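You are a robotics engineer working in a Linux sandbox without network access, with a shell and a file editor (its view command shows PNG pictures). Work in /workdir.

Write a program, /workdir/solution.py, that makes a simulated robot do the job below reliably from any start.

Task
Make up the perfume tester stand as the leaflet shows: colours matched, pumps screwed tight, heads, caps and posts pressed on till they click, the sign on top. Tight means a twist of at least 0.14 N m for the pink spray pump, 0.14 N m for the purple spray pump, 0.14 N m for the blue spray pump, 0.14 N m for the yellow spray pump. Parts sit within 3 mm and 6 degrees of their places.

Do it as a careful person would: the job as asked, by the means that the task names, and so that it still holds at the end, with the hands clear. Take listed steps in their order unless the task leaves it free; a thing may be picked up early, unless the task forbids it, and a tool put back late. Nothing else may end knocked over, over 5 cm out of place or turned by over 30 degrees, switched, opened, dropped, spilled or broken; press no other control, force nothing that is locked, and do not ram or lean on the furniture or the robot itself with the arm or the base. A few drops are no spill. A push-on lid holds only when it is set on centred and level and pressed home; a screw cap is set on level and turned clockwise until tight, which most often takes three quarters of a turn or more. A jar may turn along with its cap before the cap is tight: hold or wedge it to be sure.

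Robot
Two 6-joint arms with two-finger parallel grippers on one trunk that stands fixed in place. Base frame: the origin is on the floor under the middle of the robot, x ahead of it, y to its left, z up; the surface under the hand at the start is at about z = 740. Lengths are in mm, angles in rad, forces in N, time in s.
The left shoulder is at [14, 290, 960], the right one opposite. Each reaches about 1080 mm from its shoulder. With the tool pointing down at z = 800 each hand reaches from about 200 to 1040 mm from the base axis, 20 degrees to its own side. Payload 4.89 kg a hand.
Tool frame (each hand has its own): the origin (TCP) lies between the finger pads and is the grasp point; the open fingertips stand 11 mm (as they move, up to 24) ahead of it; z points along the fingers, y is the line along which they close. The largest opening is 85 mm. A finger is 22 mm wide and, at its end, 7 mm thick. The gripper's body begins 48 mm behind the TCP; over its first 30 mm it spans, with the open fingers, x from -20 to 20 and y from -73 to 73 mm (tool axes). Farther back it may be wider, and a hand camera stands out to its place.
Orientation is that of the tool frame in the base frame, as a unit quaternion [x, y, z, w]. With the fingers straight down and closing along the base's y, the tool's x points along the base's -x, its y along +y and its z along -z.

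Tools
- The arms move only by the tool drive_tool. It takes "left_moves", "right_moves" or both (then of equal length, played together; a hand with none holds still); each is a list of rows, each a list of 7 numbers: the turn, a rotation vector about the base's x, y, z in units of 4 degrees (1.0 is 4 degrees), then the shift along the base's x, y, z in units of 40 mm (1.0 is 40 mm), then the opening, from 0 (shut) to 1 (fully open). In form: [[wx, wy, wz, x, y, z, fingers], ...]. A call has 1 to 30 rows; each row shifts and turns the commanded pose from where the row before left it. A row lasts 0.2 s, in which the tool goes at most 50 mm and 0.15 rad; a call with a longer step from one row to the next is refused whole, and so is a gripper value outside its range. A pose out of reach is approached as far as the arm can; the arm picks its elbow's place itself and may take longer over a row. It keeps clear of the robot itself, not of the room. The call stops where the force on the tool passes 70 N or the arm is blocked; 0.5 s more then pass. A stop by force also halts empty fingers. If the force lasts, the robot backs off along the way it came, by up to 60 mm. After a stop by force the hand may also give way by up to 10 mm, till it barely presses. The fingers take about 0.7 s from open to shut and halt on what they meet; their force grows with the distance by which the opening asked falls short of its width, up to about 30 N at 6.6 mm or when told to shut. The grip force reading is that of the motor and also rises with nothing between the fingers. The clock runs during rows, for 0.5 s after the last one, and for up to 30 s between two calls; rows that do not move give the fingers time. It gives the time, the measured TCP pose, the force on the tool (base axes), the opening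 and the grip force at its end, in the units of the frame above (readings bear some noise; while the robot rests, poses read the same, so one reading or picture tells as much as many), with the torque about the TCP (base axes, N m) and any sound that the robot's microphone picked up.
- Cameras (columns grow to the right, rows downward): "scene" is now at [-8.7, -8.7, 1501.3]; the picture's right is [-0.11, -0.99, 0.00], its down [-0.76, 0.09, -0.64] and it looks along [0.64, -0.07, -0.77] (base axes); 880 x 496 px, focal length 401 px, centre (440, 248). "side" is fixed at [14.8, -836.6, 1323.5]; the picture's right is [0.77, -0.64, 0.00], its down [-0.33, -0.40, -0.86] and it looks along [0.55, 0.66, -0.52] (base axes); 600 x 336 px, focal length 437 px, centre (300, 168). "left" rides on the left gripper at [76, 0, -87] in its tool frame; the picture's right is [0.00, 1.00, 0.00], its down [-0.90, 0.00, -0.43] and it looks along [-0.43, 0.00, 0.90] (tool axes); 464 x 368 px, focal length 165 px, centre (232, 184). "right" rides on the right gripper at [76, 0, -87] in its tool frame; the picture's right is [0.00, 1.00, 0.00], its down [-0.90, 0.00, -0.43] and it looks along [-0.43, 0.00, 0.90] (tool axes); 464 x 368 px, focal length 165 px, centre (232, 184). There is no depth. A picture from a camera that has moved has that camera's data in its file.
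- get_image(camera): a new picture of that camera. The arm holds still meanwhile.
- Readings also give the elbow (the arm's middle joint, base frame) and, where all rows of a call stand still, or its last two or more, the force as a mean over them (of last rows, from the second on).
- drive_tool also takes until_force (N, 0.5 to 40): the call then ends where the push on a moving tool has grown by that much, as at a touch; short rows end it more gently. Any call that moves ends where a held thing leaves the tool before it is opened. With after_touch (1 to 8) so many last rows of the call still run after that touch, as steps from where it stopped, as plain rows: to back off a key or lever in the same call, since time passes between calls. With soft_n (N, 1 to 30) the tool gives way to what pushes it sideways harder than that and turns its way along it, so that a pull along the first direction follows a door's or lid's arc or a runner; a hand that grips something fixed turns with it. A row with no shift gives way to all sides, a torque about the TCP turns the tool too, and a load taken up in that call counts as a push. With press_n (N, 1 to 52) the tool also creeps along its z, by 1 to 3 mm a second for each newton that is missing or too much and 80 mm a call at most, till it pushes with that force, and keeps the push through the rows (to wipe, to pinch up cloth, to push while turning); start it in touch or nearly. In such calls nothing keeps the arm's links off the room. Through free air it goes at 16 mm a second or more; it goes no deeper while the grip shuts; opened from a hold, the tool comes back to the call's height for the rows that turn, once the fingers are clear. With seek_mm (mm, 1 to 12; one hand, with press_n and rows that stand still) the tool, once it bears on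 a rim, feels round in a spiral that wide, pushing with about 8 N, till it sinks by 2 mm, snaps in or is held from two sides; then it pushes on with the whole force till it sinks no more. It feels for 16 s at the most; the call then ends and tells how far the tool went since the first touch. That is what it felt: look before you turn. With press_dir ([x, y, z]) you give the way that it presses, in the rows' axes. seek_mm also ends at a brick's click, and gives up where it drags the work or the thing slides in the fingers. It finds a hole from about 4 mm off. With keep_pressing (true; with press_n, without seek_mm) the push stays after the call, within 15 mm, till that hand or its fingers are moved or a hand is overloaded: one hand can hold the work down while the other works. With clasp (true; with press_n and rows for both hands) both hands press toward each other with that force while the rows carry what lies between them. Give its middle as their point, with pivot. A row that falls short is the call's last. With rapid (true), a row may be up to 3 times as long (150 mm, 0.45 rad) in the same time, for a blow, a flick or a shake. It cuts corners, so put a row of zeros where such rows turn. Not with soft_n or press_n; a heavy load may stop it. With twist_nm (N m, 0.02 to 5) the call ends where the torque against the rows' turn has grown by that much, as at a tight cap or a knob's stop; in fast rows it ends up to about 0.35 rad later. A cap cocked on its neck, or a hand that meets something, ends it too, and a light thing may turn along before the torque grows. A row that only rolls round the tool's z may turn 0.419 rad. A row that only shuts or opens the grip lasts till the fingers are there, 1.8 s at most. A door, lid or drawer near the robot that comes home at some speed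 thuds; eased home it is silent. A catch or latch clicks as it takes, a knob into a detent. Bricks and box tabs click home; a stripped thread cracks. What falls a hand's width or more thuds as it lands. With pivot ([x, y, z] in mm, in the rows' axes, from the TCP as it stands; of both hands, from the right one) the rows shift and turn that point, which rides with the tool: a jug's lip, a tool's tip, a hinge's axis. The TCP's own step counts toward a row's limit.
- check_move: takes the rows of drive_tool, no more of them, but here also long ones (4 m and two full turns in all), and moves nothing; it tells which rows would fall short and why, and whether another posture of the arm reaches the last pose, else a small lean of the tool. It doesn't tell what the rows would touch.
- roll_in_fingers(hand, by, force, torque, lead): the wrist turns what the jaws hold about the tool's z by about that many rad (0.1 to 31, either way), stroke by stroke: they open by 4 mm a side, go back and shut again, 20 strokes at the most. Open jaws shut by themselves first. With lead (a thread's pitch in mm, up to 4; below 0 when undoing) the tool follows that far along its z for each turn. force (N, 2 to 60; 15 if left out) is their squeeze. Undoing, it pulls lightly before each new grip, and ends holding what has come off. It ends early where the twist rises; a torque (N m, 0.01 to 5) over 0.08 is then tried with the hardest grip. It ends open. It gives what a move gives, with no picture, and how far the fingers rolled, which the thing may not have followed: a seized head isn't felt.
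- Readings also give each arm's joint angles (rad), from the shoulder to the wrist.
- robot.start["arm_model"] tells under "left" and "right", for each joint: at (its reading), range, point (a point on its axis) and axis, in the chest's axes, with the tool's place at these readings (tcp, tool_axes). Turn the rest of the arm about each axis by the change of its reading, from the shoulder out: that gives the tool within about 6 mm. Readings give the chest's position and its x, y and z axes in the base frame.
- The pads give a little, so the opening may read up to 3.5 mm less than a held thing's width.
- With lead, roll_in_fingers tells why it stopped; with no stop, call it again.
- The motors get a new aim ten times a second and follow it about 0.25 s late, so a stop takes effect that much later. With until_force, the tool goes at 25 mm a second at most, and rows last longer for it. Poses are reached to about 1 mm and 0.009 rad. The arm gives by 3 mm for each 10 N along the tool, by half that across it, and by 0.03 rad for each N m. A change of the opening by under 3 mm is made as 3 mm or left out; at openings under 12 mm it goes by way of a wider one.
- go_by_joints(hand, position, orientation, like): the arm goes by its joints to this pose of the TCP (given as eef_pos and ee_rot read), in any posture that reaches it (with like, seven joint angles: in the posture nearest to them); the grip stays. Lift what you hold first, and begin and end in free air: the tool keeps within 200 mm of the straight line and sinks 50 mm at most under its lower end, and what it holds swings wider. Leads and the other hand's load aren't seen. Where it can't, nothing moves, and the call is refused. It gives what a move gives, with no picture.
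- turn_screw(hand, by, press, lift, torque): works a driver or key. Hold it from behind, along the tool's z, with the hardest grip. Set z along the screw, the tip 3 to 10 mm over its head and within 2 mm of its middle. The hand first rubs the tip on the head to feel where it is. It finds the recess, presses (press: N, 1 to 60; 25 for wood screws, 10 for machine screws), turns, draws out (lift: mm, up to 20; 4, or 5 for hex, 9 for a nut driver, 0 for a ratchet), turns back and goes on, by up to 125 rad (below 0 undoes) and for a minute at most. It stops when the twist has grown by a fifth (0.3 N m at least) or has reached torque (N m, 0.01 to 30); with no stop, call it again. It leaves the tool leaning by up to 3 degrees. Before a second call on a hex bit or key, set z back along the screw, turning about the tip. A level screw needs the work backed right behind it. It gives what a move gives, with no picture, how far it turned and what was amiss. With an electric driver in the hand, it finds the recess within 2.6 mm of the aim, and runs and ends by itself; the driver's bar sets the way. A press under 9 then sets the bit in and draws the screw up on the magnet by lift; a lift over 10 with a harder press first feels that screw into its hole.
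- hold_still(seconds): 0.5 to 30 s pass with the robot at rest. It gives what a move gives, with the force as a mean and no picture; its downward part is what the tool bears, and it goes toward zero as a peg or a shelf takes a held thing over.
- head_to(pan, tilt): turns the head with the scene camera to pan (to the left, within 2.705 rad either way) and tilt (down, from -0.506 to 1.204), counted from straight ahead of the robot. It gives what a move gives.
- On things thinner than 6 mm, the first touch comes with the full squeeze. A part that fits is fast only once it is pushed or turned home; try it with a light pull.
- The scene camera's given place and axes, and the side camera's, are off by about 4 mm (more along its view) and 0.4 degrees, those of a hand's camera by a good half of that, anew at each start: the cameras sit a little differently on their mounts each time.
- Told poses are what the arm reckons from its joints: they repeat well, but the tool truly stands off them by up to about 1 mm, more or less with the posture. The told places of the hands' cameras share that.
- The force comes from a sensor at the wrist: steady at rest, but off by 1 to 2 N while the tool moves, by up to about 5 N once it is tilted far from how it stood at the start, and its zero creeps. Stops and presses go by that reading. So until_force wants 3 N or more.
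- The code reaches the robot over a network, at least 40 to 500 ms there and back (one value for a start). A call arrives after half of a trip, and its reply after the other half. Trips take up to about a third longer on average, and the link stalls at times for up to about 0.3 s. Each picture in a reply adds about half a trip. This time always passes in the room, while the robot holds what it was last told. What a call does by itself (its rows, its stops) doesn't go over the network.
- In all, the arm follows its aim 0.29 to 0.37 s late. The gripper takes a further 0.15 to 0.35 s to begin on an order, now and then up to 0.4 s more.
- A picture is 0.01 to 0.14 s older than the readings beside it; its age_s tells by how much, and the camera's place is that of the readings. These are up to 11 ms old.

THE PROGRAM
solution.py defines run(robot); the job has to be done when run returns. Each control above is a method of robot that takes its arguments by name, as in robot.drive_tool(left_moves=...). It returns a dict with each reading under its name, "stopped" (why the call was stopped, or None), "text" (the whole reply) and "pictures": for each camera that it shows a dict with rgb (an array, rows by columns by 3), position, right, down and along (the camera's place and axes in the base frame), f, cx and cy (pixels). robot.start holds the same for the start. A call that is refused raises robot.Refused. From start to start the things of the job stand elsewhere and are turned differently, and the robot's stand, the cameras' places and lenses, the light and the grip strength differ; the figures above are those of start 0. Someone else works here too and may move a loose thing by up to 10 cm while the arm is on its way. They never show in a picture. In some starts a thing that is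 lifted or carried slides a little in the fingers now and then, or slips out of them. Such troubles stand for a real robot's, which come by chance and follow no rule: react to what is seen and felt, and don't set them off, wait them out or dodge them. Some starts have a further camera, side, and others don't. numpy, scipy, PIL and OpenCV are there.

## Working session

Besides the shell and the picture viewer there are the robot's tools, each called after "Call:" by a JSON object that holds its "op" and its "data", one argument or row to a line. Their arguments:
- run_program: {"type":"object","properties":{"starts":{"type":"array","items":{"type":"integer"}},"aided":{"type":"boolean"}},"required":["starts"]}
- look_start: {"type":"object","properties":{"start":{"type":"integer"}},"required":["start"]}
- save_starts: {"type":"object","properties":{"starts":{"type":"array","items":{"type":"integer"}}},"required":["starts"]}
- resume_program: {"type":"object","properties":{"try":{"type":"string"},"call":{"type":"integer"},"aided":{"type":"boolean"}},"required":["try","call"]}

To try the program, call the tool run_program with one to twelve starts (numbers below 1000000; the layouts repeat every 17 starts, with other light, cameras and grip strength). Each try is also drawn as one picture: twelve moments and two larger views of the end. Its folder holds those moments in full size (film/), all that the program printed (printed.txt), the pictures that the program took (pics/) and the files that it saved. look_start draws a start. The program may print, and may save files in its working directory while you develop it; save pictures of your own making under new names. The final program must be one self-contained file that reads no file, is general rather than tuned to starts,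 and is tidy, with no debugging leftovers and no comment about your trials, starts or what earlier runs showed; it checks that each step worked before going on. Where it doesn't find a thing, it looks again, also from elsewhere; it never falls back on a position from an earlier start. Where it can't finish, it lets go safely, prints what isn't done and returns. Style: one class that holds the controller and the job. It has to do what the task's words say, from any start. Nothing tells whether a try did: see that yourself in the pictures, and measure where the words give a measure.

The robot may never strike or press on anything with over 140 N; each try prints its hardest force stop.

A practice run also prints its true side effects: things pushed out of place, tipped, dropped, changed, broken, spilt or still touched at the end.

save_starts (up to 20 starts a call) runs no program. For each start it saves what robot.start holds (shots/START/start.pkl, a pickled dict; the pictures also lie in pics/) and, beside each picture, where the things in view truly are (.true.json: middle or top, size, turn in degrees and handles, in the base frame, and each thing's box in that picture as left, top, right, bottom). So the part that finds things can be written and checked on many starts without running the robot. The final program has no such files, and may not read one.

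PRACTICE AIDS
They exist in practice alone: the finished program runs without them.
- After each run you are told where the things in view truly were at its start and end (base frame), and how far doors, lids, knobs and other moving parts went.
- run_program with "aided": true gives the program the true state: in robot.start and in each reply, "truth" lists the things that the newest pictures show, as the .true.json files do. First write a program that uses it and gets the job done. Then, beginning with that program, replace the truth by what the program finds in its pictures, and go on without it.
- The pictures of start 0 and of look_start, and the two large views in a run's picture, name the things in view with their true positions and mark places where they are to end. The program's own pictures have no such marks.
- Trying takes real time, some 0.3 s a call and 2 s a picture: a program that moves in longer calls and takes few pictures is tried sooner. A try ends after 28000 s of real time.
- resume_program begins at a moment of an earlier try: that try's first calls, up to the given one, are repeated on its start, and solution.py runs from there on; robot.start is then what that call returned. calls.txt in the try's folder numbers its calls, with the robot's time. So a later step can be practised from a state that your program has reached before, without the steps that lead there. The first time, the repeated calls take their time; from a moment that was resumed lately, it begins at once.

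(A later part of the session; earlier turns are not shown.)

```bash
        if hasattr(a, 'hold'): return f"plan({a.hand.name} cost={a.cost:.1f} w={a.width} lean={np.degrees(np.arctan2(a.hold[0,2]*-1,-a.hold[2,2])):.0f} at={_s(a.grasp)})"
        if hasattr(a, 'rgb'): return f"v{getattr(a,'n','')}"
        return getattr(a, 'name', 'rec')
    if isinstance(a, np.ndarray) and a.shape == (4, 4): return f"{a[:3,3]}z{a[:3,2]}y{np.degrees(np.arctan2(-a[0,1],a[1,1])):.1f}"
    if isinstance(a, np.ndarray): return str(a) if a.size < 12 else f"arr{a.shape}"
    if isinstance(a, (list, tuple)): return '[' + ','.join(_s(b) for b in a[:6]) + (f'..{len(a)}' if len(a) > 6 else '') + ']'
    if isinstance(a, float): return f"{a:.2f}"
    return str(a)
_L = Record(depth=0, n=0, calls=0, f=None, job=None, views=[])
def _log(*a):
    print(f"{_L.job.reading['time_s']:6.1f} #{_L.calls}", ' ' * _L.depth + ' '.join(str(b) for b in a), file=_L.f, flush=True)
class _Robot:
    def __init__(s, r): s.r = r; s.start = r.start; s.Refused = r.Refused
    def __getattr__(s, name):
        def call(**k):
            r = getattr(s.r, name)(**k); _L.calls += 1
            if name not in ('get_image', 'check_move'):
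                h = k.get('hand') or ('left' if 'left_moves' in k else 'right'); rows = k.get(h + '_moves', [])
                known = ('time_s', 'left_', 'right_', 'chest', 'head pan')
                t = [l for l in r['text'].split('\n') if l and not l.startswith(known)]
                _log('>', name[:5], h[0], len(rows), {a: b for a, b in k.items() if 'moves' not in a and a != 'hand'} or '', r[h + '_eef_pos'], 'F', r[h + '_ft_force'], 'Tz', r[h + '_wrist_torque'][2], 'w', r[h + '_gripper_width'], r[h + '_finger_force'], t or '')
            elif r.get('truth'): _L.truth = r['truth']
            return r
        return call
def _overlay(v, items, name):
    a = cv2.resize(v.rgb[..., ::-1].copy(), None, fx=2, fy=2, interpolation=cv2.INTER_CUBIC)
    for sh, T in items:
        C = inv(v.frame) @ T; e = edges_in(v, sh, C)
        for q in (pixel_of(v, placed(C, e[:, 0])) + .5) * 2 - .5: cv2.circle(a, tuple(int(u) for u in np.round(q)), 0, (0, 255, 0), -1)
    cv2.imwrite(name, a, [cv2.IMWRITE_JPEG_QUALITY, 88])
def _flush(job):
    for v, tool, held, load in _L.views:
        if v is _L.views[-1][0] and v.hand:
            w = copy.copy(v); wipe(w); items = [(t.shape, t.frame) for t in job.around()]
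            if held and v.hand.held is held: items.append((held.shape, tool @ v.hand.load))
            for it in items: draw(w, *it)
            _overlay(w, items, f'v/{v.n:03d}.jpg')
    _L.views = []
def _trace(name, after=None, quiet=False):
    f = getattr(Job, name)
    def g(self, *a, **k):
        t = _time.process_time(); pre = after(self, a, None, None) if after else None
        if not quiet: _log(name, ' '.join(_s(b) for b in a))
        _L.depth += 1
        try: r = f(self, *a, **k)
        except Exception as e:
            _L.depth -= 1; _log('!!', name, repr(e)); raise
        _L.depth -= 1
        if quiet: _log(name, ' '.join(_s(b) for b in a), '->', _s(r), after(self, a, r, pre) if after else '', f'{_time.process_time()-t:.1f}s')
        return r
    setattr(Job, name, g)
def _d(A, B): s, w = step_between(A, B); return f"d{s} r{np.degrees(w)}"
for _n in ('get_bearings', 'locate', 'fetch', 'insert', 'release', 'press', 'screw', 'mount', 'recover', 'park', 'from_above', 'set_down', 'relay', 'tighten', 'finish'):
    if hasattr(Job, _n): _trace(_n)
for _n in ('plan', 'search', 'push', 'height', 'inspect', 'sight'):
    if hasattr(Job, _n): _trace(_n, quiet=True)
_trace('measure', lambda s, a, r, pre: a[0][0].frame if pre is None else _d(pre, a[0][0].frame) + ' ' + _s(a[0][0].frame), True)
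_trace('measure_load', lambda s, a, r, pre: a[0].load if pre is None else _d(pre @ inv(pre) @ pose(UP * 15), a[0].load @ inv(pre) @ pose(UP * 15)), True)
_trace('calibrate', lambda s, a, r, pre: 0 if pre is None else f"{_d(np.eye(4), a[0].twist)} sag {a[0].sag:.2f} {_s(s.stand.frame)}", True)
_look, _drive = Job.look, Job.drive
def _look2(self, hand=None):
    v = _look(self, hand); v.n = _L.n; _L.n += 1; _log('look', v.n)
    _L.views.append((v, hand and hand.aim, hand and hand.held, hand and hand.load))
    _pk.dump(dict(png=cv2.imencode('.png', v.rgb)[1], told=v.told, frame=v.frame, focal=v.focal, centre=v.centre, hand=hand and hand.name, tool=hand and hand.aim, width=hand and self.width(hand), held=hand and hand.held and hand.held.number, load=hand and hand.load, grey=np.median(self.greys[hand.name if hand else 'scene'], 0), things=[(t.kind, t.colour, t.frame, t.known, t.mounted) for t in self.things], truth=getattr(_L, 'truth', None)), open(f'v/{v.n:03d}.pkl', 'wb'))
    return v
def _drive2(self, *a, **k):
    _flush(self); return _drive(self, *a, **k)
Job.look, Job.drive = _look2, _drive2
def run(robot):
    _os.makedirs('v', exist_ok=True); _L.f = open('log.txt', 'w'); t0 = _time.time()
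    job = _L.job = Job(_Robot(robot))
    try: job.run()
    except Exception: _log(_tb.format_exc()); print(_tb.format_exc()[-600:])
    _log('END real', round(_time.time() - t0), 'cpu', round(_time.process_time()))
E
cat > build.py <<'E'
import sys
parts=[open('/workdir/src/a_geometry.py').read()]
for f in ('b_sight','c_job'): parts.append(open(f'/workdir/src/{f}.py').read().split('\n',1)[1])
if 'final' not in sys.argv:
    parts.append(open('/workdir/src/d_dev.py').read())
    for a in sys.argv[1:]: parts.append(open(a).read())
open('/workdir/solution.py','w').write('\n\n'.join(parts))
E
python build.py && python -c "
import pickle,sys; sys.path.insert(0,'/workdir')
import solution as S, numpy as np
class R: start=pickle.load(open('/workdir/shots/0/start.pkl','rb')); Refused=ValueError
j=S.Job(R); print(j.hands[0].camera, j.hands[0].arm.tool, j.hands[0].aim)
print(S.arm_angles(j.hands[0].arm,j.hands[0].aim[None]))
for s in range(17):
    st=pickle.load(open(f'/workdir/shots/{s}/start.pkl','rb')); print(st['left_eef_pos'],st['right_eef_pos'])
"
```

```text
[[  0.    -0.9   -0.43  76.3 ]
 [  1.     0.    -0.     0.12]
 [  0.    -0.43   0.9  -86.4 ]
 [  0.     0.     0.     1.  ]] [[ -1.    0.    0.  550.8]
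 [  0.    1.    0.  102. ]
 [ -0.    0.   -1.   31.5]
 [  0.    0.    0.    1. ]] [[ -1.    0.    0.  550.8]
 [  0.    1.    0.  102.1]
 [  0.    0.   -1.  991.5]
 [  0.    0.    0.    1. ]]
(array([[0.34, 0.24, 1.69, 1.93, 1.57, 0.34]]), array([ True]))
[550.8, 102.1, 991.5] [517.6, -440.0, 1082.1]
[598.7, 142.8, 1009.7] [648.3, -323.1, 1042.8]
[548.2, 113.0, 1057.5] [645.4, -309.1, 991.7]
[637.2, 261.4, 1072.2] [621.9, -384.3, 1053.3]
[551.2, 100.4, 1043.3] [639.6, -450.5, 1022.3]
[542.1, 143.6, 1087.9] [658.9, -383.9, 986.3]
[643.1, 63.3, 995.5] [621.4, -485.2, 1038.4]
[633.4, 27.1, 995.9] [626.9, -468.0, 1076.0]
[653.6, 182.9, 1042.4] [517.7, -372.7, 1017.8]
[546.3, 124.6, 1092.8] [583.9, -411.7, 1029.1]
[559.2, 37.6, 1061.3] [550.9, -465.2, 1070.9]
[622.2, 46.5, 995.8] [452.5, -402.9, 995.8]
[560.9, 3.2, 1036.9] [437.1, -437.6, 1028.5]
[642.0, 77.2, 1017.8] [456.9, -473.1, 989.5]
[641.5, 83.7, 1011.1] [442.3, -450.6, 1029.1]
[651.8, 162.7, 1046.4] [572.6, -433.5, 1072.3]
[543.7, 136.0, 991.2] [669.6, -447.3, 1093.9]
```

Call:
{"op": "run_program", "data": {
  "starts": [0,1],
  "aided": true
}}

```text
start 0: the program ran to its end; ended at 1699 s after 702 calls; force stops 0; side effects: none; picture: runs/008_start0/film.png
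truly, at the start (base frame, mm): tester stand middle [540.0, -130.0, 755.0], turned 104.0 degrees; pink perfume bottle middle [534.0, 92.0, 782.0], turned -8.0 degrees; purple perfume bottle middle [797.0, 362.0, 782.0], turned -41.0 degrees; blue perfume bottle middle [543.0, 329.0, 782.0], turned -146.0 degrees; yellow perfume bottle middle [508.0, 169.0, 782.0], turned 57.0 degrees; scent sign middle [688.0, 145.0, 765.0], turned -179.0 degrees; pink spray pump middle [477.0, -445.0, 755.0], turned 67.0 degrees; pink spray head middle [463.0, -344.0, 748.0], turned 118.0 degrees; pink dust cap middle [786.0, -382.0, 756.0], turned -77.0 degrees; purple spray pump middle [616.0, -464.0, 755.0], turned 93.0 degrees; purple spray head middle [539.0, -323.0, 748.0], turned 175.0 degrees; purple dust cap middle [611.0, -341.0, 756.0], turned 123.0 degrees; blue spray pump middle [833.0, -88.0, 755.0], turned 109.0 degrees; blue dust cap middle [659.0, -605.0, 756.0], turned 32.0 degrees; yellow spray pump middle [726.0, -185.0, 755.0], turned 59.0 degrees; yellow spray head middle [530.0, -578.0, 748.0], turned -155.0 degrees
truly, at the end (base frame, mm): tester stand middle [540.0, -130.0, 755.0], turned 104.0 degrees; pink perfume bottle middle [589.0, -226.0, 790.0], turned 16.0 degrees; purple perfume bottle middle [572.0, -158.0, 790.0], turned -76.0 degrees; blue perfume bottle middle [554.0, -90.0, 790.0], turned 104.0 degrees; yellow perfume bottle middle [537.0, -22.0, 790.0], turned 15.0 degrees; scent sign middle [493.0, -142.0, 910.0], turned 105.0 degrees; pink spray pump middle [589.0, -226.0, 809.0], turned -133.0 degrees; pink spray head middle [589.0, -226.0, 856.0], turned -29.0 degrees; pink dust cap middle [589.0, -226.0, 855.0], turned 37.0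 degrees; purple spray pump middle [572.0, -158.0, 809.0], turned -164.0 degrees; purple spray head middle [572.0, -158.0, 856.0], turned 166.0 degrees; purple dust cap middle [572.0, -158.0, 855.0], turned 89.0 degrees; blue spray pump middle [554.0, -90.0, 809.0], turned -163.0 degrees; blue dust cap middle [554.0, -90.0, 855.0], turned -22.0 degrees; yellow spray pump middle [537.0, -22.0, 809.0], turned 94.0 degrees; yellow spray head middle [537.0, -22.0, 856.0], turned -99.0 degrees
blue head: the fingers missed it
blue head: it has moved
blue head: there is no way to take it
blue head: there is no way to take it
Not done: ['blue head']

start 1: the program ran to its end; ended at 2057 s after 1065 calls; force stops 2, the hardest at 91 N; side effects: none; picture: runs/008_start1/film.png
truly, at the start (base frame, mm): tester stand middle [621.0, 43.0, 755.0], turned -89.0 degrees; pink perfume bottle middle [746.0, 244.0, 782.0], turned -89.0 degrees; purple perfume bottle middle [475.0, 251.0, 782.0], turned -101.0 degrees; blue perfume bottle middle [557.0, 466.0, 782.0], turned 142.0 degrees; yellow perfume bottle middle [680.0, 490.0, 782.0], turned 73.0 degrees; scent sign middle [760.0, 26.0, 765.0], turned 99.0 degrees; pink spray pump middle [481.0, -172.0, 755.0], turned -32.0 degrees; pink spray head middle [650.0, -191.0, 748.0], turned 75.0 degrees; pink dust cap middle [868.0, -293.0, 756.0], turned 19.0 degrees; purple spray pump middle [711.0, -294.0, 793.0], turned 105.0 degrees; purple spray head middle [494.0, 26.0, 748.0], turned 146.0 degrees; purple dust cap middle [470.0, -299.0, 756.0], turned 163.0 degrees; blue spray pump middle [547.0, -483.0, 755.0], turned -9.0 degrees; blue spray head middle [519.0, -52.0, 748.0], turned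 -45.0 degrees; blue dust cap middle [587.0, -272.0, 756.0], turned 22.0 degrees; yellow spray pump middle [628.0, -353.0, 755.0], turned -79.0 degrees
truly, at the end (base frame, mm): tester stand middle [621.0, 43.0, 755.0], turned -89.0 degrees; pink perfume bottle middle [596.0, 148.0, 790.0], turned -178.0 degrees; purple perfume bottle middle [597.0, 79.0, 790.0], turned 91.0 degrees; blue perfume bottle middle [598.0, 8.0, 790.0], turned 1.0 degrees; yellow perfume bottle middle [626.0, -62.0, 812.0], turned -2.0 degrees; scent sign middle [669.0, 45.0, 910.0], turned 91.0 degrees; pink spray pump middle [596.0, 148.0, 809.0], turned 169.0 degrees; pink spray head middle [596.0, 149.0, 856.0], turned 21.0 degrees; pink dust cap middle [596.0, 148.0, 855.0], turned 56.0 degrees; purple spray pump middle [711.0, -294.0, 793.0], turned 105.0 degrees; purple spray head middle [598.0, 79.0, 841.0], turned 144.0 degrees; purple dust cap middle [597.0, 80.0, 836.0], turned -166.0 degrees; blue spray pump middle [598.0, 8.0, 809.0], turned -87.0 degrees; blue spray head middle [598.0, 8.0, 856.0], turned -18.0 degrees; blue dust cap middle [598.0, 8.0, 855.0], turned -9.0 degrees; yellow spray pump middle [626.0, -62.0, 840.0], turned -147.0 degrees
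yellow pump: it doesn't go in
purple pump: it has moved
yellow pump: it has moved
purple pump: there is no way to take it
purple pump: there is no way to take it
yellow pump: there is no way to take it
purple pump: there is no way to take it
yellow pump: there is no way to take it
yellow head: it doesn't click
purple head: it doesn't click
yellow head: stopped in row 2 (right hand): the force on the tool passed its limit at 91 N (the readings are from after the stop); the commanded pose is now the measured one
purple head: it has moved
purple head: it isn't found
purple head: it isn't found
yellow head: it has moved
yellow head: it has moved
yellow cap: stopped in row 2 (right hand): the force on the tool passed its limit at 84 N (the readings are from after the stop); the commanded pose is now the measured one
purple cap: it doesn't click
yellow cap: it has moved
purple cap: it has moved
purple cap: it isn't found
purple cap: it isn't found
yellow cap: there is no way to take it
yellow cap: there is no way to take it
Not done: ['purple pump', 'yellow pump', 'purple cap', 'yellow cap', 'purple head', 'yellow head']
```

```bash
cd /workdir; ls runs/008_start0 runs/008_start0/v | head -20; tail -2 runs/008_start*/log.txt; sed -n 1,175p runs/008_start0/log.txt | cut -c1-210
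```

```text
runs/008_start0:
calls.txt
film
film.png
log.txt
pics
printed.txt
solution.py
v

runs/008_start0/v:
000.pkl
001.jpg
001.pkl
002.jpg
002.pkl
003.jpg
003.pkl
004.jpg
004.pkl
   0.0 #0 get_bearings 
   0.0 #0  park left
   0.0 #1   > drive l 16  [329.8, 600.0, 1080.1] F [0.2, -0.9, -0.4] Tz 0.0 w 85.1 0.0 ["left joints allow a turn about the tool's z of: [2.443, -3.491]"]
   4.1 #1  park right
   4.1 #2   > drive r 9  [329.5, -600.2, 1080.6] F [0.4, 0.3, 0.3] Tz -0.02 w 85.1 0.0 ["right joints allow a turn about the tool's z of: [3.491, -2.443]"]
   6.9 #3  look 0
   6.9 #3  search the leaflet [v0] inf -> [[1096.28  325.64  740.  ]z[0. 0. 1.]y5.9,0.48]  0.2s
   6.9 #4  > drive l 10  [500.1, 399.3, 989.7] F [0.3, -0.5, 0.4] Tz -0.01 w 85.1 0.1 ["left joints allow a turn about the tool's z of: [2.793, -3.316]"]
  10.7 #5  look 1
  10.7 #6  > drive l 8  [679.8, 400.2, 989.3] F [0.0, -0.6, 0.3] Tz -0.01 w 85.1 0.1 ["left joints allow a turn about the tool's z of: [2.793, -3.142]"]
  13.7 #7  look 2
  13.7 #8  > drive l 8  [858.9, 400.0, 989.8] F [0.9, -0.3, 0.6] Tz 0.0 w 85.1 0.1 ["left joints allow a turn about the tool's z of: [2.793, -3.142]"]
  16.8 #9  look 3
  16.8 #10  > drive l 12  [680.4, 81.1, 990.0] F [-0.4, -0.6, 0.4] Tz -0.01 w 85.1 0.1 ["left joints allow a turn about the tool's z of: [3.316, -2.618]"]
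  20.8 #11  look 4
  20.8 #12  > drive l 8  [499.7, 80.2, 990.0] F [0.6, -0.4, -0.3] Tz 0.0 w 85.1 0.0 ["left joints allow a turn about the tool's z of: [3.316, -2.618]"]
  23.9 #13  look 5
  23.9 #13  park left
  23.9 #14   > drive l 16  [329.7, 600.1, 1079.8] F [-0.1, -1.2, -0.3] Tz 0.0 w 85.1 0.0 ["left joints allow a turn about the tool's z of: [2.443, -3.491]"]
  28.5 #15  > drive r 8  [500.3, -560.2, 989.6] F [-0.3, -0.1, 0.4] Tz 0.0 w 85.1 0.1 ["right joints allow a turn about the tool's z of: [3.665, -2.443]"]
  31.1 #16  look 6
  31.1 #17  > drive r 8  [679.6, -559.6, 990.1] F [-0.1, 0.0, 0.2] Tz 0.0 w 85.1 0.1 ["right joints allow a turn about the tool's z of: [3.491, -2.618]"]
  34.1 #18  look 7
  34.1 #19  > drive r 8  [859.7, -559.7, 989.9] F [-0.5, -0.2, 0.5] Tz 0.01 w 85.1 0.0 ["right joints allow a turn about the tool's z of: [3.316, -2.618]"]
  37.2 #20  look 8
  37.2 #21  > drive r 11  [859.9, -249.9, 990.5] F [-0.1, -0.2, 0.3] Tz 0.0 w 85.1 0.0 ["right joints allow a turn about the tool's z of: [2.967, -2.967]"]
  40.8 #22  look 9
  40.8 #23  > drive r 8  [679.4, -250.1, 990.1] F [-0.1, -0.2, 0.5] Tz 0.0 w 85.1 0.0 ["right joints allow a turn about the tool's z of: [2.967, -2.967]"]
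  43.9 #24  look 10
  43.9 #25  > drive r 8  [499.6, -249.9, 989.5] F [0.5, 0.0, 0.3] Tz -0.01 w 85.1 0.1 ["right joints allow a turn about the tool's z of: [2.967, -3.142]"]
  47.0 #26  look 11
  47.0 #26  search the stand [v0,v1,v2,v3,v4,v5..12] inf -> [[ 536.7  -129.58  740.  ]z[0. 0. 1.]y104.8,0.66]  1.1s
  47.0 #27   > drive r 18  [528.5, -147.6, 951.0] F [-0.1, 0.0, 1.1] Tz 0.01 w 85.1 0.0 ["right joints allow a turn about the tool's z of: [0.698, -5.236]"]
  53.3 #28   look 12
  53.3 #29   > drive r 15  [554.7, -136.9, 949.4] F [-0.4, -0.1, 0.4] Tz 0.01 w 85.1 0.1 ["right joints allow a turn about the tool's z of: [2.269, -3.665]"]
  57.8 #30   look 13
  57.8 #31   > drive r 8  [609.2, -163.3, 949.6] F [0.7, -0.5, 0.5] Tz -0.02 w 85.1 0.2 ["right joints allow a turn about the tool's z of: [2.618, -3.491]"]
  60.9 #32   look 14
  60.9 #33   > drive r 15  [570.7, -56.4, 950.8] F [0.2, -0.6, 0.7] Tz -0.02 w 85.1 0.0 ["right joints allow a turn about the tool's z of: [3.491, -2.443]"]
  65.5 #34   look 15
  65.5 #35   > drive r 8  [546.2, -111.7, 950.1] F [-0.2, 0.1, 0.3] Tz 0.03 w 85.1 0.2 ["right joints allow a turn about the tool's z of: [3.84, -2.269]"]
  68.6 #36   look 16
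  68.6 #37   > drive r 15  [519.4, -121.2, 949.7] F [-0.4, -0.4, 0.7] Tz 0.0 w 85.1 0.1 ["right joints allow a turn about the tool's z of: [5.411, -0.698]"]
  73.1 #38   look 17
  73.1 #38  calibrate right -> [v12,v13,v14,v15,v16,v17] d[-1.04  1.87  2.39] r[0.11 0.02 0.07] sag -0.04 [ 538.85 -130.12  740.  ]z[0. 0. 1.]y104.7 1.2s
  73.1 #38   park right
  73.1 #39    > drive r 27  [329.8, -599.4, 1079.2] F [0.0, 0.7, 0.0] Tz 0.01 w 85.1 0.0 ["right joints allow a turn about the tool's z of: [3.491, -2.443]"]
  80.5 #40   > drive l 29  [519.6, -132.8, 949.7] F [0.0, -0.6, -0.2] Tz -0.01 w 85.1 0.0 ["left joints allow a turn about the tool's z of: [0.698, -5.236]"]
  87.3 #41   look 18
  87.3 #42   > drive l 15  [541.8, -149.9, 949.9] F [-0.1, -1.1, 1.0] Tz -0.01 w 85.1 0.1 ["left joints allow a turn about the tool's z of: [2.269, -3.665]"]
  91.8 #43   look 19
  91.8 #44   > drive l 15  [558.8, -126.9, 949.6] F [0.1, -0.5, 0.0] Tz -0.01 w 85.1 0.1 ["left joints allow a turn about the tool's z of: [3.84, -2.269]"]
  96.3 #45   look 20
  96.3 #46   > drive l 15  [536.4, -110.2, 949.9] F [0.1, -0.7, 0.7] Tz -0.01 w 85.1 0.1 ["left joints allow a turn about the tool's z of: [5.411, -0.698]"]
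 100.9 #47   look 21
 100.9 #47  calibrate left -> [v18,v19,v20,v21] d[ 0.6  -0.25  4.81] r[ 0.2  -0.12 -0.18] sag -0.03 [ 538.62 -129.9   740.  ]z[0. 0. 1.]y104.5 0.9s
 100.9 #47  search the rack [v0,v1,v2,v3,v4,v5..16] inf -> [[ 708.96 -413.85  740.  ]z[0. 0. 1.]y90.1,0.69]  0.7s
 100.9 #47  search the block [v0,v1,v2,v3,v4,v5..16] inf -> [[709.59 231.58 740.  ]z[0. 0. 1.]y-88.5,0.37]  0.4s
 100.9 #47  search the sign [v0,v1,v2,v3,v4,v5..16] inf -> [[693.15 144.63 740.  ]z[0. 0. 1.]y-178.9,0.33]  0.8s
 100.9 #47  search the post [v1,v2,v3,v4,v5,v6..15] inf -> [[709.   257.98 765.5 ]z[0. 0. 1.]y-105.0,0.17]  0.5s
 100.9 #47  search the post [v1,v2,v3,v4,v5,v6..15] inf -> [[712.43 206.26 765.5 ]z[0. 0. 1.]y-87.6,0.10]  0.5s
 100.9 #47  search pink bottle [v1,v2,v3,v4,v5,v6..15] inf -> [[532.75  91.94 740.  ]z[0. 0. 1.]y85.6,0.46]  0.6s
 100.9 #47  search purple bottle [v1,v2,v3,v4,v5,v6..15] inf -> [[794.74 362.44 740.  ]z[0. 0. 1.]y148.7,0.45]  0.5s
 100.9 #47  search blue bottle [v1,v2,v3,v4,v5,v6..15] inf -> [[541.76 328.85 740.  ]z[0. 0. 1.]y36.4,0.49]  0.5s
 100.9 #47  search yellow bottle [v1,v2,v3,v4,v5,v6..15] inf -> [[506.46 169.66 740.  ]z[0. 0. 1.]y-31.7,0.52]  0.5s
 100.9 #47  search pink pump [v1,v2,v3,v4,v5,v6..15] inf -> [[ 480.7  -437.27  754.7 ]z[0.43 0.91 0.  ]y64.8,0.55]  0.3s
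 100.9 #47  search pink cap [v1,v2,v3,v4,v5,v6..15] inf -> [[ 783.88 -382.27  740.  ]z[0. 0. 1.]y-21.1,0.70]  0.2s
 100.9 #47  search pink cap [v1,v2,v3,v4,v5,v6..15] inf -> [[ 784.19 -382.24  740.  ]z[0. 0. 1.]y-13.8,0.70]  0.2s
 100.9 #47  search pink pump [v1,v2,v3,v4,v5,v6..15] inf -> [[ 480.67 -437.29  754.7 ]z[0.43 0.9  0.  ]y64.4,0.55]  0.3s
 100.9 #47  search purple pump [v1,v2,v3,v4,v5,v6..15] inf -> [[ 613.89 -454.37  754.7 ]z[-0.03  1.    0.  ]y91.7,0.55]  0.3s
 100.9 #47  search purple cap [v1,v2,v3,v4,v5,v6..15] inf -> [[ 610.14 -342.21  740.  ]z[0. 0. 1.]y-75.6,0.70]  0.2s
 100.9 #47  search purple cap [v1,v2,v3,v4,v5,v6..15] inf -> [[ 610.15 -341.86  740.  ]z[0. 0. 1.]y-55.3,0.70]  0.2s
 100.9 #47  search purple pump [v1,v2,v3,v4,v5,v6..15] inf -> [[ 613.52 -454.08  754.7 ]z[-0.04  1.    0.  ]y92.2,0.56]  0.3s
 100.9 #47  search blue pump [v1,v2,v3,v4,v5,v6..15] inf -> [[827.79 -76.73 754.7 ]z[-0.34  0.94  0.  ]y110.0,0.71]  0.3s
 100.9 #47  search blue cap [v1,v2,v3,v4,v5,v6..15] inf -> [[ 659.19 -606.64  740.  ]z[0. 0. 1.]y-19.5,0.75]  0.2s
 100.9 #47  search blue cap [v1,v2,v3,v4,v5,v6..15] inf -> [[ 659.03 -605.67  740.  ]z[0. 0. 1.]y-7.9,0.75]  0.2s
 100.9 #47  search blue pump [v1,v2,v3,v4,v5,v6..15] inf -> [[827.78 -76.76 754.7 ]z[-0.35  0.94  0.  ]y110.5,0.71]  0.4s
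 100.9 #47  search yellow pump [v1,v2,v3,v4,v5,v6..15] inf -> [[ 728.91 -176.49  754.7 ]z[0.49 0.87 0.  ]y60.9,0.78]  0.3s
 100.9 #47  search yellow cap [v1,v2,v3,v4,v5,v6..15] inf -> [[ 805.27 -191.85  740.  ]z[0. 0. 1.]y64.0,0.61]  0.2s
 100.9 #47  search yellow cap [v1,v2,v3,v4,v5,v6..15] inf -> [[ 732.46 -166.45  740.  ]z[0. 0. 1.]y160.1,0.60]  0.2s
 100.9 #47  search yellow pump [v1,v2,v3,v4,v5,v6..15] inf -> [[ 815.53 -195.9   754.7 ]z[-0.82  0.58  0.  ]y144.7,0.15]  0.3s
 100.9 #47  search pink head [v1,v2,v3,v4,v5,v6..15] inf -> [[ 461.11 -344.85  740.  ]z[0. 0. 1.]y-137.4,0.60]  0.1s
 100.9 #47  search purple head [v1,v2,v3,v4,v5,v6..15] inf -> [[ 536.9  -323.25  740.  ]z[0. 0. 1.]y-81.7,0.73]  0.1s
 100.9 #47  search blue head [v1,v2,v3,v4,v5,v6..15] inf -> [[ 766.92 -435.39  740.  ]z[0. 0. 1.]y152.4,0.58]  0.1s
 100.9 #47  search yellow head [v1,v2,v3,v4,v5,v6..15] inf -> [[ 529.38 -579.24  740.  ]z[0. 0. 1.]y110.1,0.71]  0.1s
 100.9 #47 plan pink bottle [ 588.13 -225.56  748.  ]z[0. 0. 1.]y104.5 -> plan(right cost=1.2 w=36 lean=-0 at=[532.75  91.94 811.63]z[ 0.  0. -1.]y85.6)  0.2s
 100.9 #47 plan purple bottle [ 570.61 -157.78  748.  ]z[0. 0. 1.]y104.5 -> plan(left cost=0.8 w=36 lean=-0 at=[794.74 362.44 811.63]z[ 0. -0. -1.]y-31.3)  0.1s
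 100.9 #47 plan blue bottle [553.1  -90.01 748.  ]z[0. 0. 1.]y104.5 -> plan(left cost=0.5 w=36 lean=-0 at=[541.76 328.85 811.63]z[ 0.  0. -1.]y36.4)  0.1s
 100.9 #47 plan yellow bottle [535.58 -22.23 748.  ]z[0. 0. 1.]y104.5 -> plan(left cost=0.1 w=36 lean=-0 at=[506.46 169.66 811.63]z[ 0. -0. -1.]y-31.7)  0.1s
 100.9 #47 mount yellow bottle plan(left cost=0.1 w=36 lean=-0 at=[506.46 169.66 811.63]z[ 0. -0. -1.]y-31.7)
 100.9 #47  fetch yellow bottle plan(left cost=0.1 w=36 lean=-0 at=[506.46 169.66 811.63]z[ 0. -0. -1.]y-31.7)
 100.9 #48   > drive l 20  [505.5, 170.2, 912.6] F [1.1, -0.8, 0.5] Tz -0.02 w 85.1 0.1 ["left joints allow a turn about the tool's z of: [2.618, -3.316]"]
 117.5 #49    look 22
 117.5 #49    measure [yellow bottle] [v22] [2,2,0.30,0,0,0.05] -> 0.77 d[1.02 0.01 0.22] r[ 0.   0.  -2.1] [507.87 168.73 740.22]z[ 0. -0.  1.]y-32.3 0.0s
 117.5 #49    search the post [v22] 130 -> [[710.8  261.05 765.5 ]z[0. 0. 1.]y-86.4,0.00]  0.0s
 117.5 #49   sight yellow bottle left -> True  0.2s
 117.5 #50   > drive l 4  [505.5, 170.2, 912.6] F [1.5, -0.8, 0.4] Tz -0.02 w 48.4 0.1 ["left joints allow a turn about the tool's z of: [2.618, -3.316]"]
 120.5 #51   > drive l 3 {'until_force': 6} [507.5, 169.3, 856.8] F [0.9, -1.1, 0.3] Tz 0.0 w 48.4 0.0 ["left joints allow a turn about the tool's z of: [2.618, -3.316]"]
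 123.8 #52    look 23
 123.8 #52    measure [yellow bottle] [v23] [2,2,0.30,0,0,0.05] -> 0.77 d[ 0.54 -0.13  0.35] r[ 0.    0.   -2.36] [507.9  168.79 740.57]z[ 0. -0.  1.]y-32.8 0.0s
 123.8 #52    search the post [v23] 130 -> [[710.9 201.5 765.5]z[0. 0. 1.]y-89.1,0.00]  0.0s
 123.8 #52   sight yellow bottle left -> True  0.2s
 123.8 #53   > drive l 2  [507.3, 169.2, 851.8] F [0.2, -0.5, 0.5] Tz 0.0 w 48.4 0.1 ["left joints allow a turn about the tool's z of: [2.618, -3.316]"]
 125.9 #54   > drive l 2  [508.6, 169.1, 851.9] F [0.1, -0.7, 0.4] Tz -0.01 w 48.4 0.0 ["left joints allow a turn about the tool's z of: [2.618, -3.316]"]
 127.2 #55   > drive l 2  [507.6, 169.0, 853.0] F [0.1, -0.6, 0.1] Tz -0.01 w 48.4 0.0 ["left joints allow a turn about the tool's z of: [2.618, -3.316]"]
 128.6 #56   > drive l 2  [507.3, 168.2, 851.7] F [0.0, -0.7, 0.3] Tz -0.01 w 48.4 0.1 ["left joints allow a turn about the tool's z of: [2.618, -3.316]"]
 129.9 #57   > drive l 7 {'until_force': 5} [508.5, 169.0, 817.3] F [0.3, -0.7, 0.8] Tz 0.01 w 48.4 0.1 ["left joints allow a turn about the tool's z of: [2.618, -3.316]"]
 132.3 #58   > drive l 4 {'until_force': 5} [508.4, 169.0, 812.4] F [0.4, -0.4, 0.6] Tz -0.02 w 48.4 0.1 ["left joints allow a turn about the tool's z of: [2.618, -3.316]"]
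 134.0 #59   > drive l 2  [508.4, 168.9, 812.6] F [-0.1, -0.8, 0.4] Tz 0.0 w 34.7 28.7 ["left joints allow a turn about the tool's z of: [2.618, -3.316]"]
 136.6 #60   > drive l 3  [508.4, 169.0, 842.7] F [0.3, -0.8, -1.0] Tz -0.03 w 34.7 29.0 ["left joints allow a turn about the tool's z of: [2.618, -3.316]"]
 138.1 #60  insert yellow bottle plan(left cost=0.1 w=36 lean=-0 at=[506.46 169.66 811.63]z[ 0. -0. -1.]y-31.7)
 138.1 #61   > drive l 12  [535.5, -22.5, 877.8] F [0.7, -0.7, -0.6] Tz -0.01 w 34.7 29.0 ["left joints allow a turn about the tool's z of: [2.269, -3.84]"]
 141.7 #62   > drive l 2  [535.5, -21.5, 868.0] F [-0.1, -1.4, 0.5] Tz 0.01 w 34.7 28.7 ["left joints allow a turn about the tool's z of: [2.269, -3.84]"]
 143.0 #63   look 24
 143.0 #63   measure_load left v24 -> 0.82 d[-0.21 -0.36  2.15] r[-0.1   0.69 -0.05] 0.1s
 143.0 #63   measure [the stand] [v24] [2,2,1.50,0,0,0.01] -> 0.90 d[ 0.24 -0.25 -0.2 ] r[0.   0.   0.04] [ 538.86 -130.15  739.8 ]z[ 0. -0.  1.]y104.5 0.0s
 143.0 #63   height left yellow bottle -> 46.22  0.0s
 143.0 #64   > drive l 2  [536.3, -21.2, 864.6] F [0.1, -1.1, 0.0] Tz 0.0 w 34.7 28.7 ["left joints allow a turn about the tool's z of: [2.269, -3.84]"]
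 145.0 #65   > drive l 2  [535.9, -22.4, 864.4] F [-0.2, -1.2, 0.3] Tz 0.0 w 34.7 29.1 ["left joints allow a turn about the tool's z of: [2.269, -3.84]"]
 146.3 #66   > drive l 2  [536.0, -22.5, 865.2] F [0.2, -0.8, -0.3] Tz -0.01 w 34.7 28.7 ["left joints allow a turn about the tool's z of: [2.269, -3.84]"]
 147.7 #67   > drive l 2  [536.1, -21.2, 864.9] F [0.2, -0.9, -0.8] Tz -0.01 w 34.7 28.9 ["left joints allow a turn about the tool's z of: [2.269, -3.84]"]
 149.0 #68   > drive l 6 {'until_force': 4} [536.2, -22.5, 847.4] F [0.8, -0.5, -1.1] Tz -0.02 w 34.7 29.3 ["left joints allow a turn about the tool's z of: [2.269, -3.84]"]
 151.2 #69   > drive l 2 {'until_force': 4} [536.1, -22.2, 846.2] F [0.2, -0.4, -0.8] Tz -0.01 w 34.7 29.5 ["left joints allow a turn about the tool's z of: [2.269, -3.84]"]
 152.5 #70   > drive l 24 {'until_force': 4} [536.0, -22.5, 820.7] F [0.2, -0.5, 0.2] Tz -0.02 w 34.7 29.3 ["left joints allow a turn about the tool's z of: [2.269, -3.84]", "stopped in row 24 (left hand): the 
 158.5 #70   height left yellow bottle -> -1.08  0.0s
 158.5 #70  release left
 158.5 #71   > drive l 2  [536.0, -22.5, 820.7] F [0.3, -0.4, -0.1] Tz -0.01 w 45.2 0.1 ["left joints allow a turn about the tool's z of: [2.269, -3.84]"]
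 160.2 #72   > drive l 3  [535.9, -21.5, 866.1] F [0.4, -0.9, -0.9] Tz -0.02 w 45.2 0.1 ["left joints allow a turn about the tool's z of: [2.269, -3.84]"]
 161.8 #73   > drive l 2  [535.9, -21.5, 866.1] F [0.5, -0.7, -0.8] Tz -0.01 w 50.0 0.0 ["left joints allow a turn about the tool's z of: [2.269, -3.84]"]
 163.5 #74   look 25
 163.5 #74   measure [the stand] [v25] [2,2,1.50,0,0,0.01] -> 0.89 d[0.   0.17 0.21] r[ 0.    0.   -0.03] [ 538.86 -129.98  740.01]z[ 0. -0.  1.]y104.5 0.0s
 163.5 #74   measure [yellow bottle] [v25] [1,1,0,0,0,0.03] -> 0.80 d[-0.12 -0.99  0.  ] r[0.   0.   0.78] [535.69 -23.3  748.01]z[ 0. -0.  1.]y-74.7 0.0s
 163.5 #74   measure [yellow bottle] [v25] [0.50,0.50,4,0,0,0.02] -> 0.81 d[-0.41  0.67  1.81] r[-0.   -0.   -0.32] [535.28 -22.63 749.82]z[ 0. -0.  1.]y-75.0 0.0s
 163.5 #74  inspect yellow bottle left -> True  0.1s
 163.5 #74 plan pink bottle [ 588.4  -225.62  748.  ]z[ 0. -0.  1.]y104.5 -> plan(right cost=1.2 w=36 lean=-0 at=[532.75  91.94 811.63]z[ 0.  0. -1.]y85.6)  0.1s
 163.5 #74 plan purple bottle [ 570.87 -157.85  748.01]z[ 0. -0.  1.]y104.5 -> plan(left cost=0.8 w=36 lean=-0 at=[794.74 362.44 811.63]z[ 0. -0. -1.]y-31.3)  0.1s
 163.5 #74 plan blue bottle [553.33 -90.08 748.01]z[ 0. -0.  1.]y104.5 -> plan(left cost=0.5 w=36 lean=-0 at=[541.76 328.85 811.63]z[ 0.  0. -1.]y36.4)  0.1s
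 163.5 #74 mount blue bottle plan(left cost=0.5 w=36 lean=-0 at=[541.76 328.85 811.63]z[ 0.  0. -1.]y36.4)
 163.5 #74  fetch blue bottle plan(left cost=0.5 w=36 lean=-0 at=[541.76 328.85 811.63]z[ 0.  0. -1.]y36.4)
 163.5 #75   > drive l 18  [541.3, 328.2, 910.5] F [0.6, -1.1, 0.4] Tz 0.0 w 85.1 0.1 ["left joints allow a turn about the tool's z of: [3.491, -2.443]"]
 169.2 #76    look 26
 169.2 #76    measure [blue bottle] [v26] [2,2,0.30,0,0,0.05] -> 0.72 d[0.24 0.72 0.18] r[-0.    0.   -0.81] [542.28 329.31 740.18]z[0. 0. 1.]y34.4 0.0s
 169.2 #76    search the post [v26] 130 -> [[980.29  98.06 747.  ]z[-0.92  0.39  0.  ]y157.3,0.63]  0.1s
 169.2 #76   sight blue bottle left -> True  0.2s
 169.2 #77   > drive l 4  [541.5, 329.4, 910.6] F [0.5, -0.9, -0.1] Tz 0.0 w 48.1 0.1 ["left joints allow a turn about the tool's z of: [3.491, -2.443]"]
 172.2 #78   > drive l 3 {'until_force': 6} [541.8, 329.7, 857.3] F [0.1, -1.2, 0.9] Tz -0.01 w 48.1 0.0 ["left joints allow a turn about the tool's z of: [3.491, -2.443]"]
 175.5 #79    look 27
 175.5 #79    measure [blue bottle] [v27] [2,2,0.30,0,0,0.05] -> 0.79 d[-0.74  0.24  0.33] r[-0.    0.   -3.58] [542.2  328.96 740.5 ]z[0. 0. 1.]y34.5 0.0s
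 175.5 #79   sight blue bottle left -> True  0.1s
 175.5 #80   > drive l 2  [542.7, 328.4, 851.3] F [0.3, -0.7, 0.8] Tz 0.0 w 48.1 0.0 ["left joints allow a turn about the tool's z of: [3.491, -2.443]"]
 177.4 #81   > drive l 2  [541.7, 329.6, 852.6] F [0.4, -0.8, -0.3] Tz 0.0 w 48.1 0.0 ["left joints allow a turn about the tool's z of: [3.491, -2.443]"]
 178.8 #82   > drive l 2  [542.5, 328.2, 852.8] F [0.1, -0.2, 0.1] Tz 0.0 w 48.1 0.1 ["left joints allow a turn about the tool's z of: [3.491, -2.443]"]
 180.1 #83   > drive l 2  [542.7, 329.3, 851.5] F [0.7, -1.0, -0.1] Tz -0.01 w 48.1 0.1 ["left joints allow a turn about the tool's z of: [3.491, -2.443]"]
 181.5 #84   > drive l 7 {'until_force': 5} [541.4, 329.3, 817.3] F [0.3, -0.9, 0.1] Tz 0.0 w 48.1 0.0 ["left joints allow a turn about the tool's z of: [3.491, -2.443]"]
 183.8 #85   > drive l 4 {'until_force': 5} [541.3, 329.3, 812.1] F [0.7, -0.7, 0.7] Tz -0.01 w 48.1 0.2 ["left joints allow a turn about the tool's z of: [3.491, -2.443]"]
 185.6 #86   > drive l 2  [541.4, 329.2, 812.4] F [0.3, -0.6, 0.7] Tz -0.01 w 34.7 29.4 ["left joints allow a turn about the tool's z of: [3.491, -2.443]"]
 188.2 #87   > drive l 3  [541.7, 329.3, 842.5] F [-0.3, -1.4, -1.4] Tz -0.02 w 34.7 29.6 ["left joints allow a turn about the tool's z of: [3.491, -2.443]"]
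 189.7 #87  insert blue bottle plan(left cost=0.5 w=36 lean=-0 at=[541.76 328.85 811.63]z[ 0.  0. -1.]y36.4)
 189.7 #88   > drive l 21  [553.8, -90.9, 877.4] F [0.4, -1.3, -0.2] Tz -0.01 w 34.7 28.8 ["left joints allow a turn about the tool's z of: [2.269, -3.665]"]
 195.1 #89   > drive l 2  [553.0, -89.5, 867.8] F [0.5, -1.0, -0.3] Tz 0.0 w 34.7 29.7 ["left joints allow a turn about the tool's z of: [2.269, -3.665]"]
 196.4 #90   look 28
 196.4 #90   measure_load left v28 -> 0.84 d[-1.24 -0.34  2.16] r[ 0.06  0.42 -0.05] 0.1s
 196.4 #90   measure [the stand] [v28] [2,2,1.50,0,0,0.01] -> 0.99 d[-0.12 -0.21  0.07] r[0. 0. 0.] [ 538.74 -130.19  740.08]z[ 0. -0.  1.]y104.5 0.0s
 196.4 #90   height left blue bottle -> 45.98  0.0s
 196.4 #91   > drive l 2  [554.0, -88.0, 864.8] F [0.1, -0.9, -0.4] Tz -0.02 w 34.7 29.1 ["left joints allow a turn about the tool's z of: [2.269, -3.665]"]
 198.4 #92   > drive l 2  [552.8, -88.7, 864.4] F [0.1, -0.6, -0.9] Tz -0.01 w 34.7 29.0 ["left joints allow a turn about the tool's z of: [2.269, -3.665]"]
 199.7 #93   > drive l 2  [552.6, -89.0, 865.2] F [-0.3, -0.7, -0.9] Tz 0.0 w 34.7 28.7 ["left joints allow a turn about the tool's z of: [2.269, -3.665]"]
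 201.0 #94   > drive l 2  [553.5, -88.9, 864.9] F [-0.4, -0.8, -0.7] Tz 0.0 w 34.7 29.1 ["left joints allow a turn about the tool's z of: [2.269, -3.665]"]
 202.4 #95   > drive l 6 {'until_force': 4} [553.4, -89.2, 847.1] F [0.7, -0.9, -0.4] Tz -0.01 w 34.7 29.2 ["left joints allow a turn about the tool's z of: [2.269, -3.665]"]
 204.6 #96   > drive l 2 {'until_force': 4} [553.5, -89.2, 846.4] F [1.0, -1.3, -0.9] Tz -0.01 w 34.7 28.9 ["left joints allow a turn about the tool's z of: [2.269, -3.665]"]
 205.9 #97   > drive l 2 {'until_force': 4} [552.8, -87.9, 847.2] F [0.6, -1.5, -1.0] Tz -0.01 w 34.7 28.9 ["left joints allow a turn about the tool's z of: [2.269, -3.665]"]
 207.2 #98   > drive l 2 {'until_force': 4} [553.4, -89.2, 846.8] F [-0.4, -0.8, -0.3] Tz 0.0 w 34.7 29.1 ["left joints allow a turn about the tool's z of: [2.269, -3.665]"]
 208.6 #99   > drive l 25 {'until_force': 4} [553.7, -89.7, 820.4] F [-0.2, -0.9, 1.4] Tz 0.0 w 34.7 29.1 ["left joints allow a turn about the tool's z of: [2.269, -3.665]", "stopped in row 25 (left hand): the 
 214.4 #99   height left blue bottle -> -1.42  0.0s
 214.4 #99  release lefttail: option used in invalid context -- 2
```

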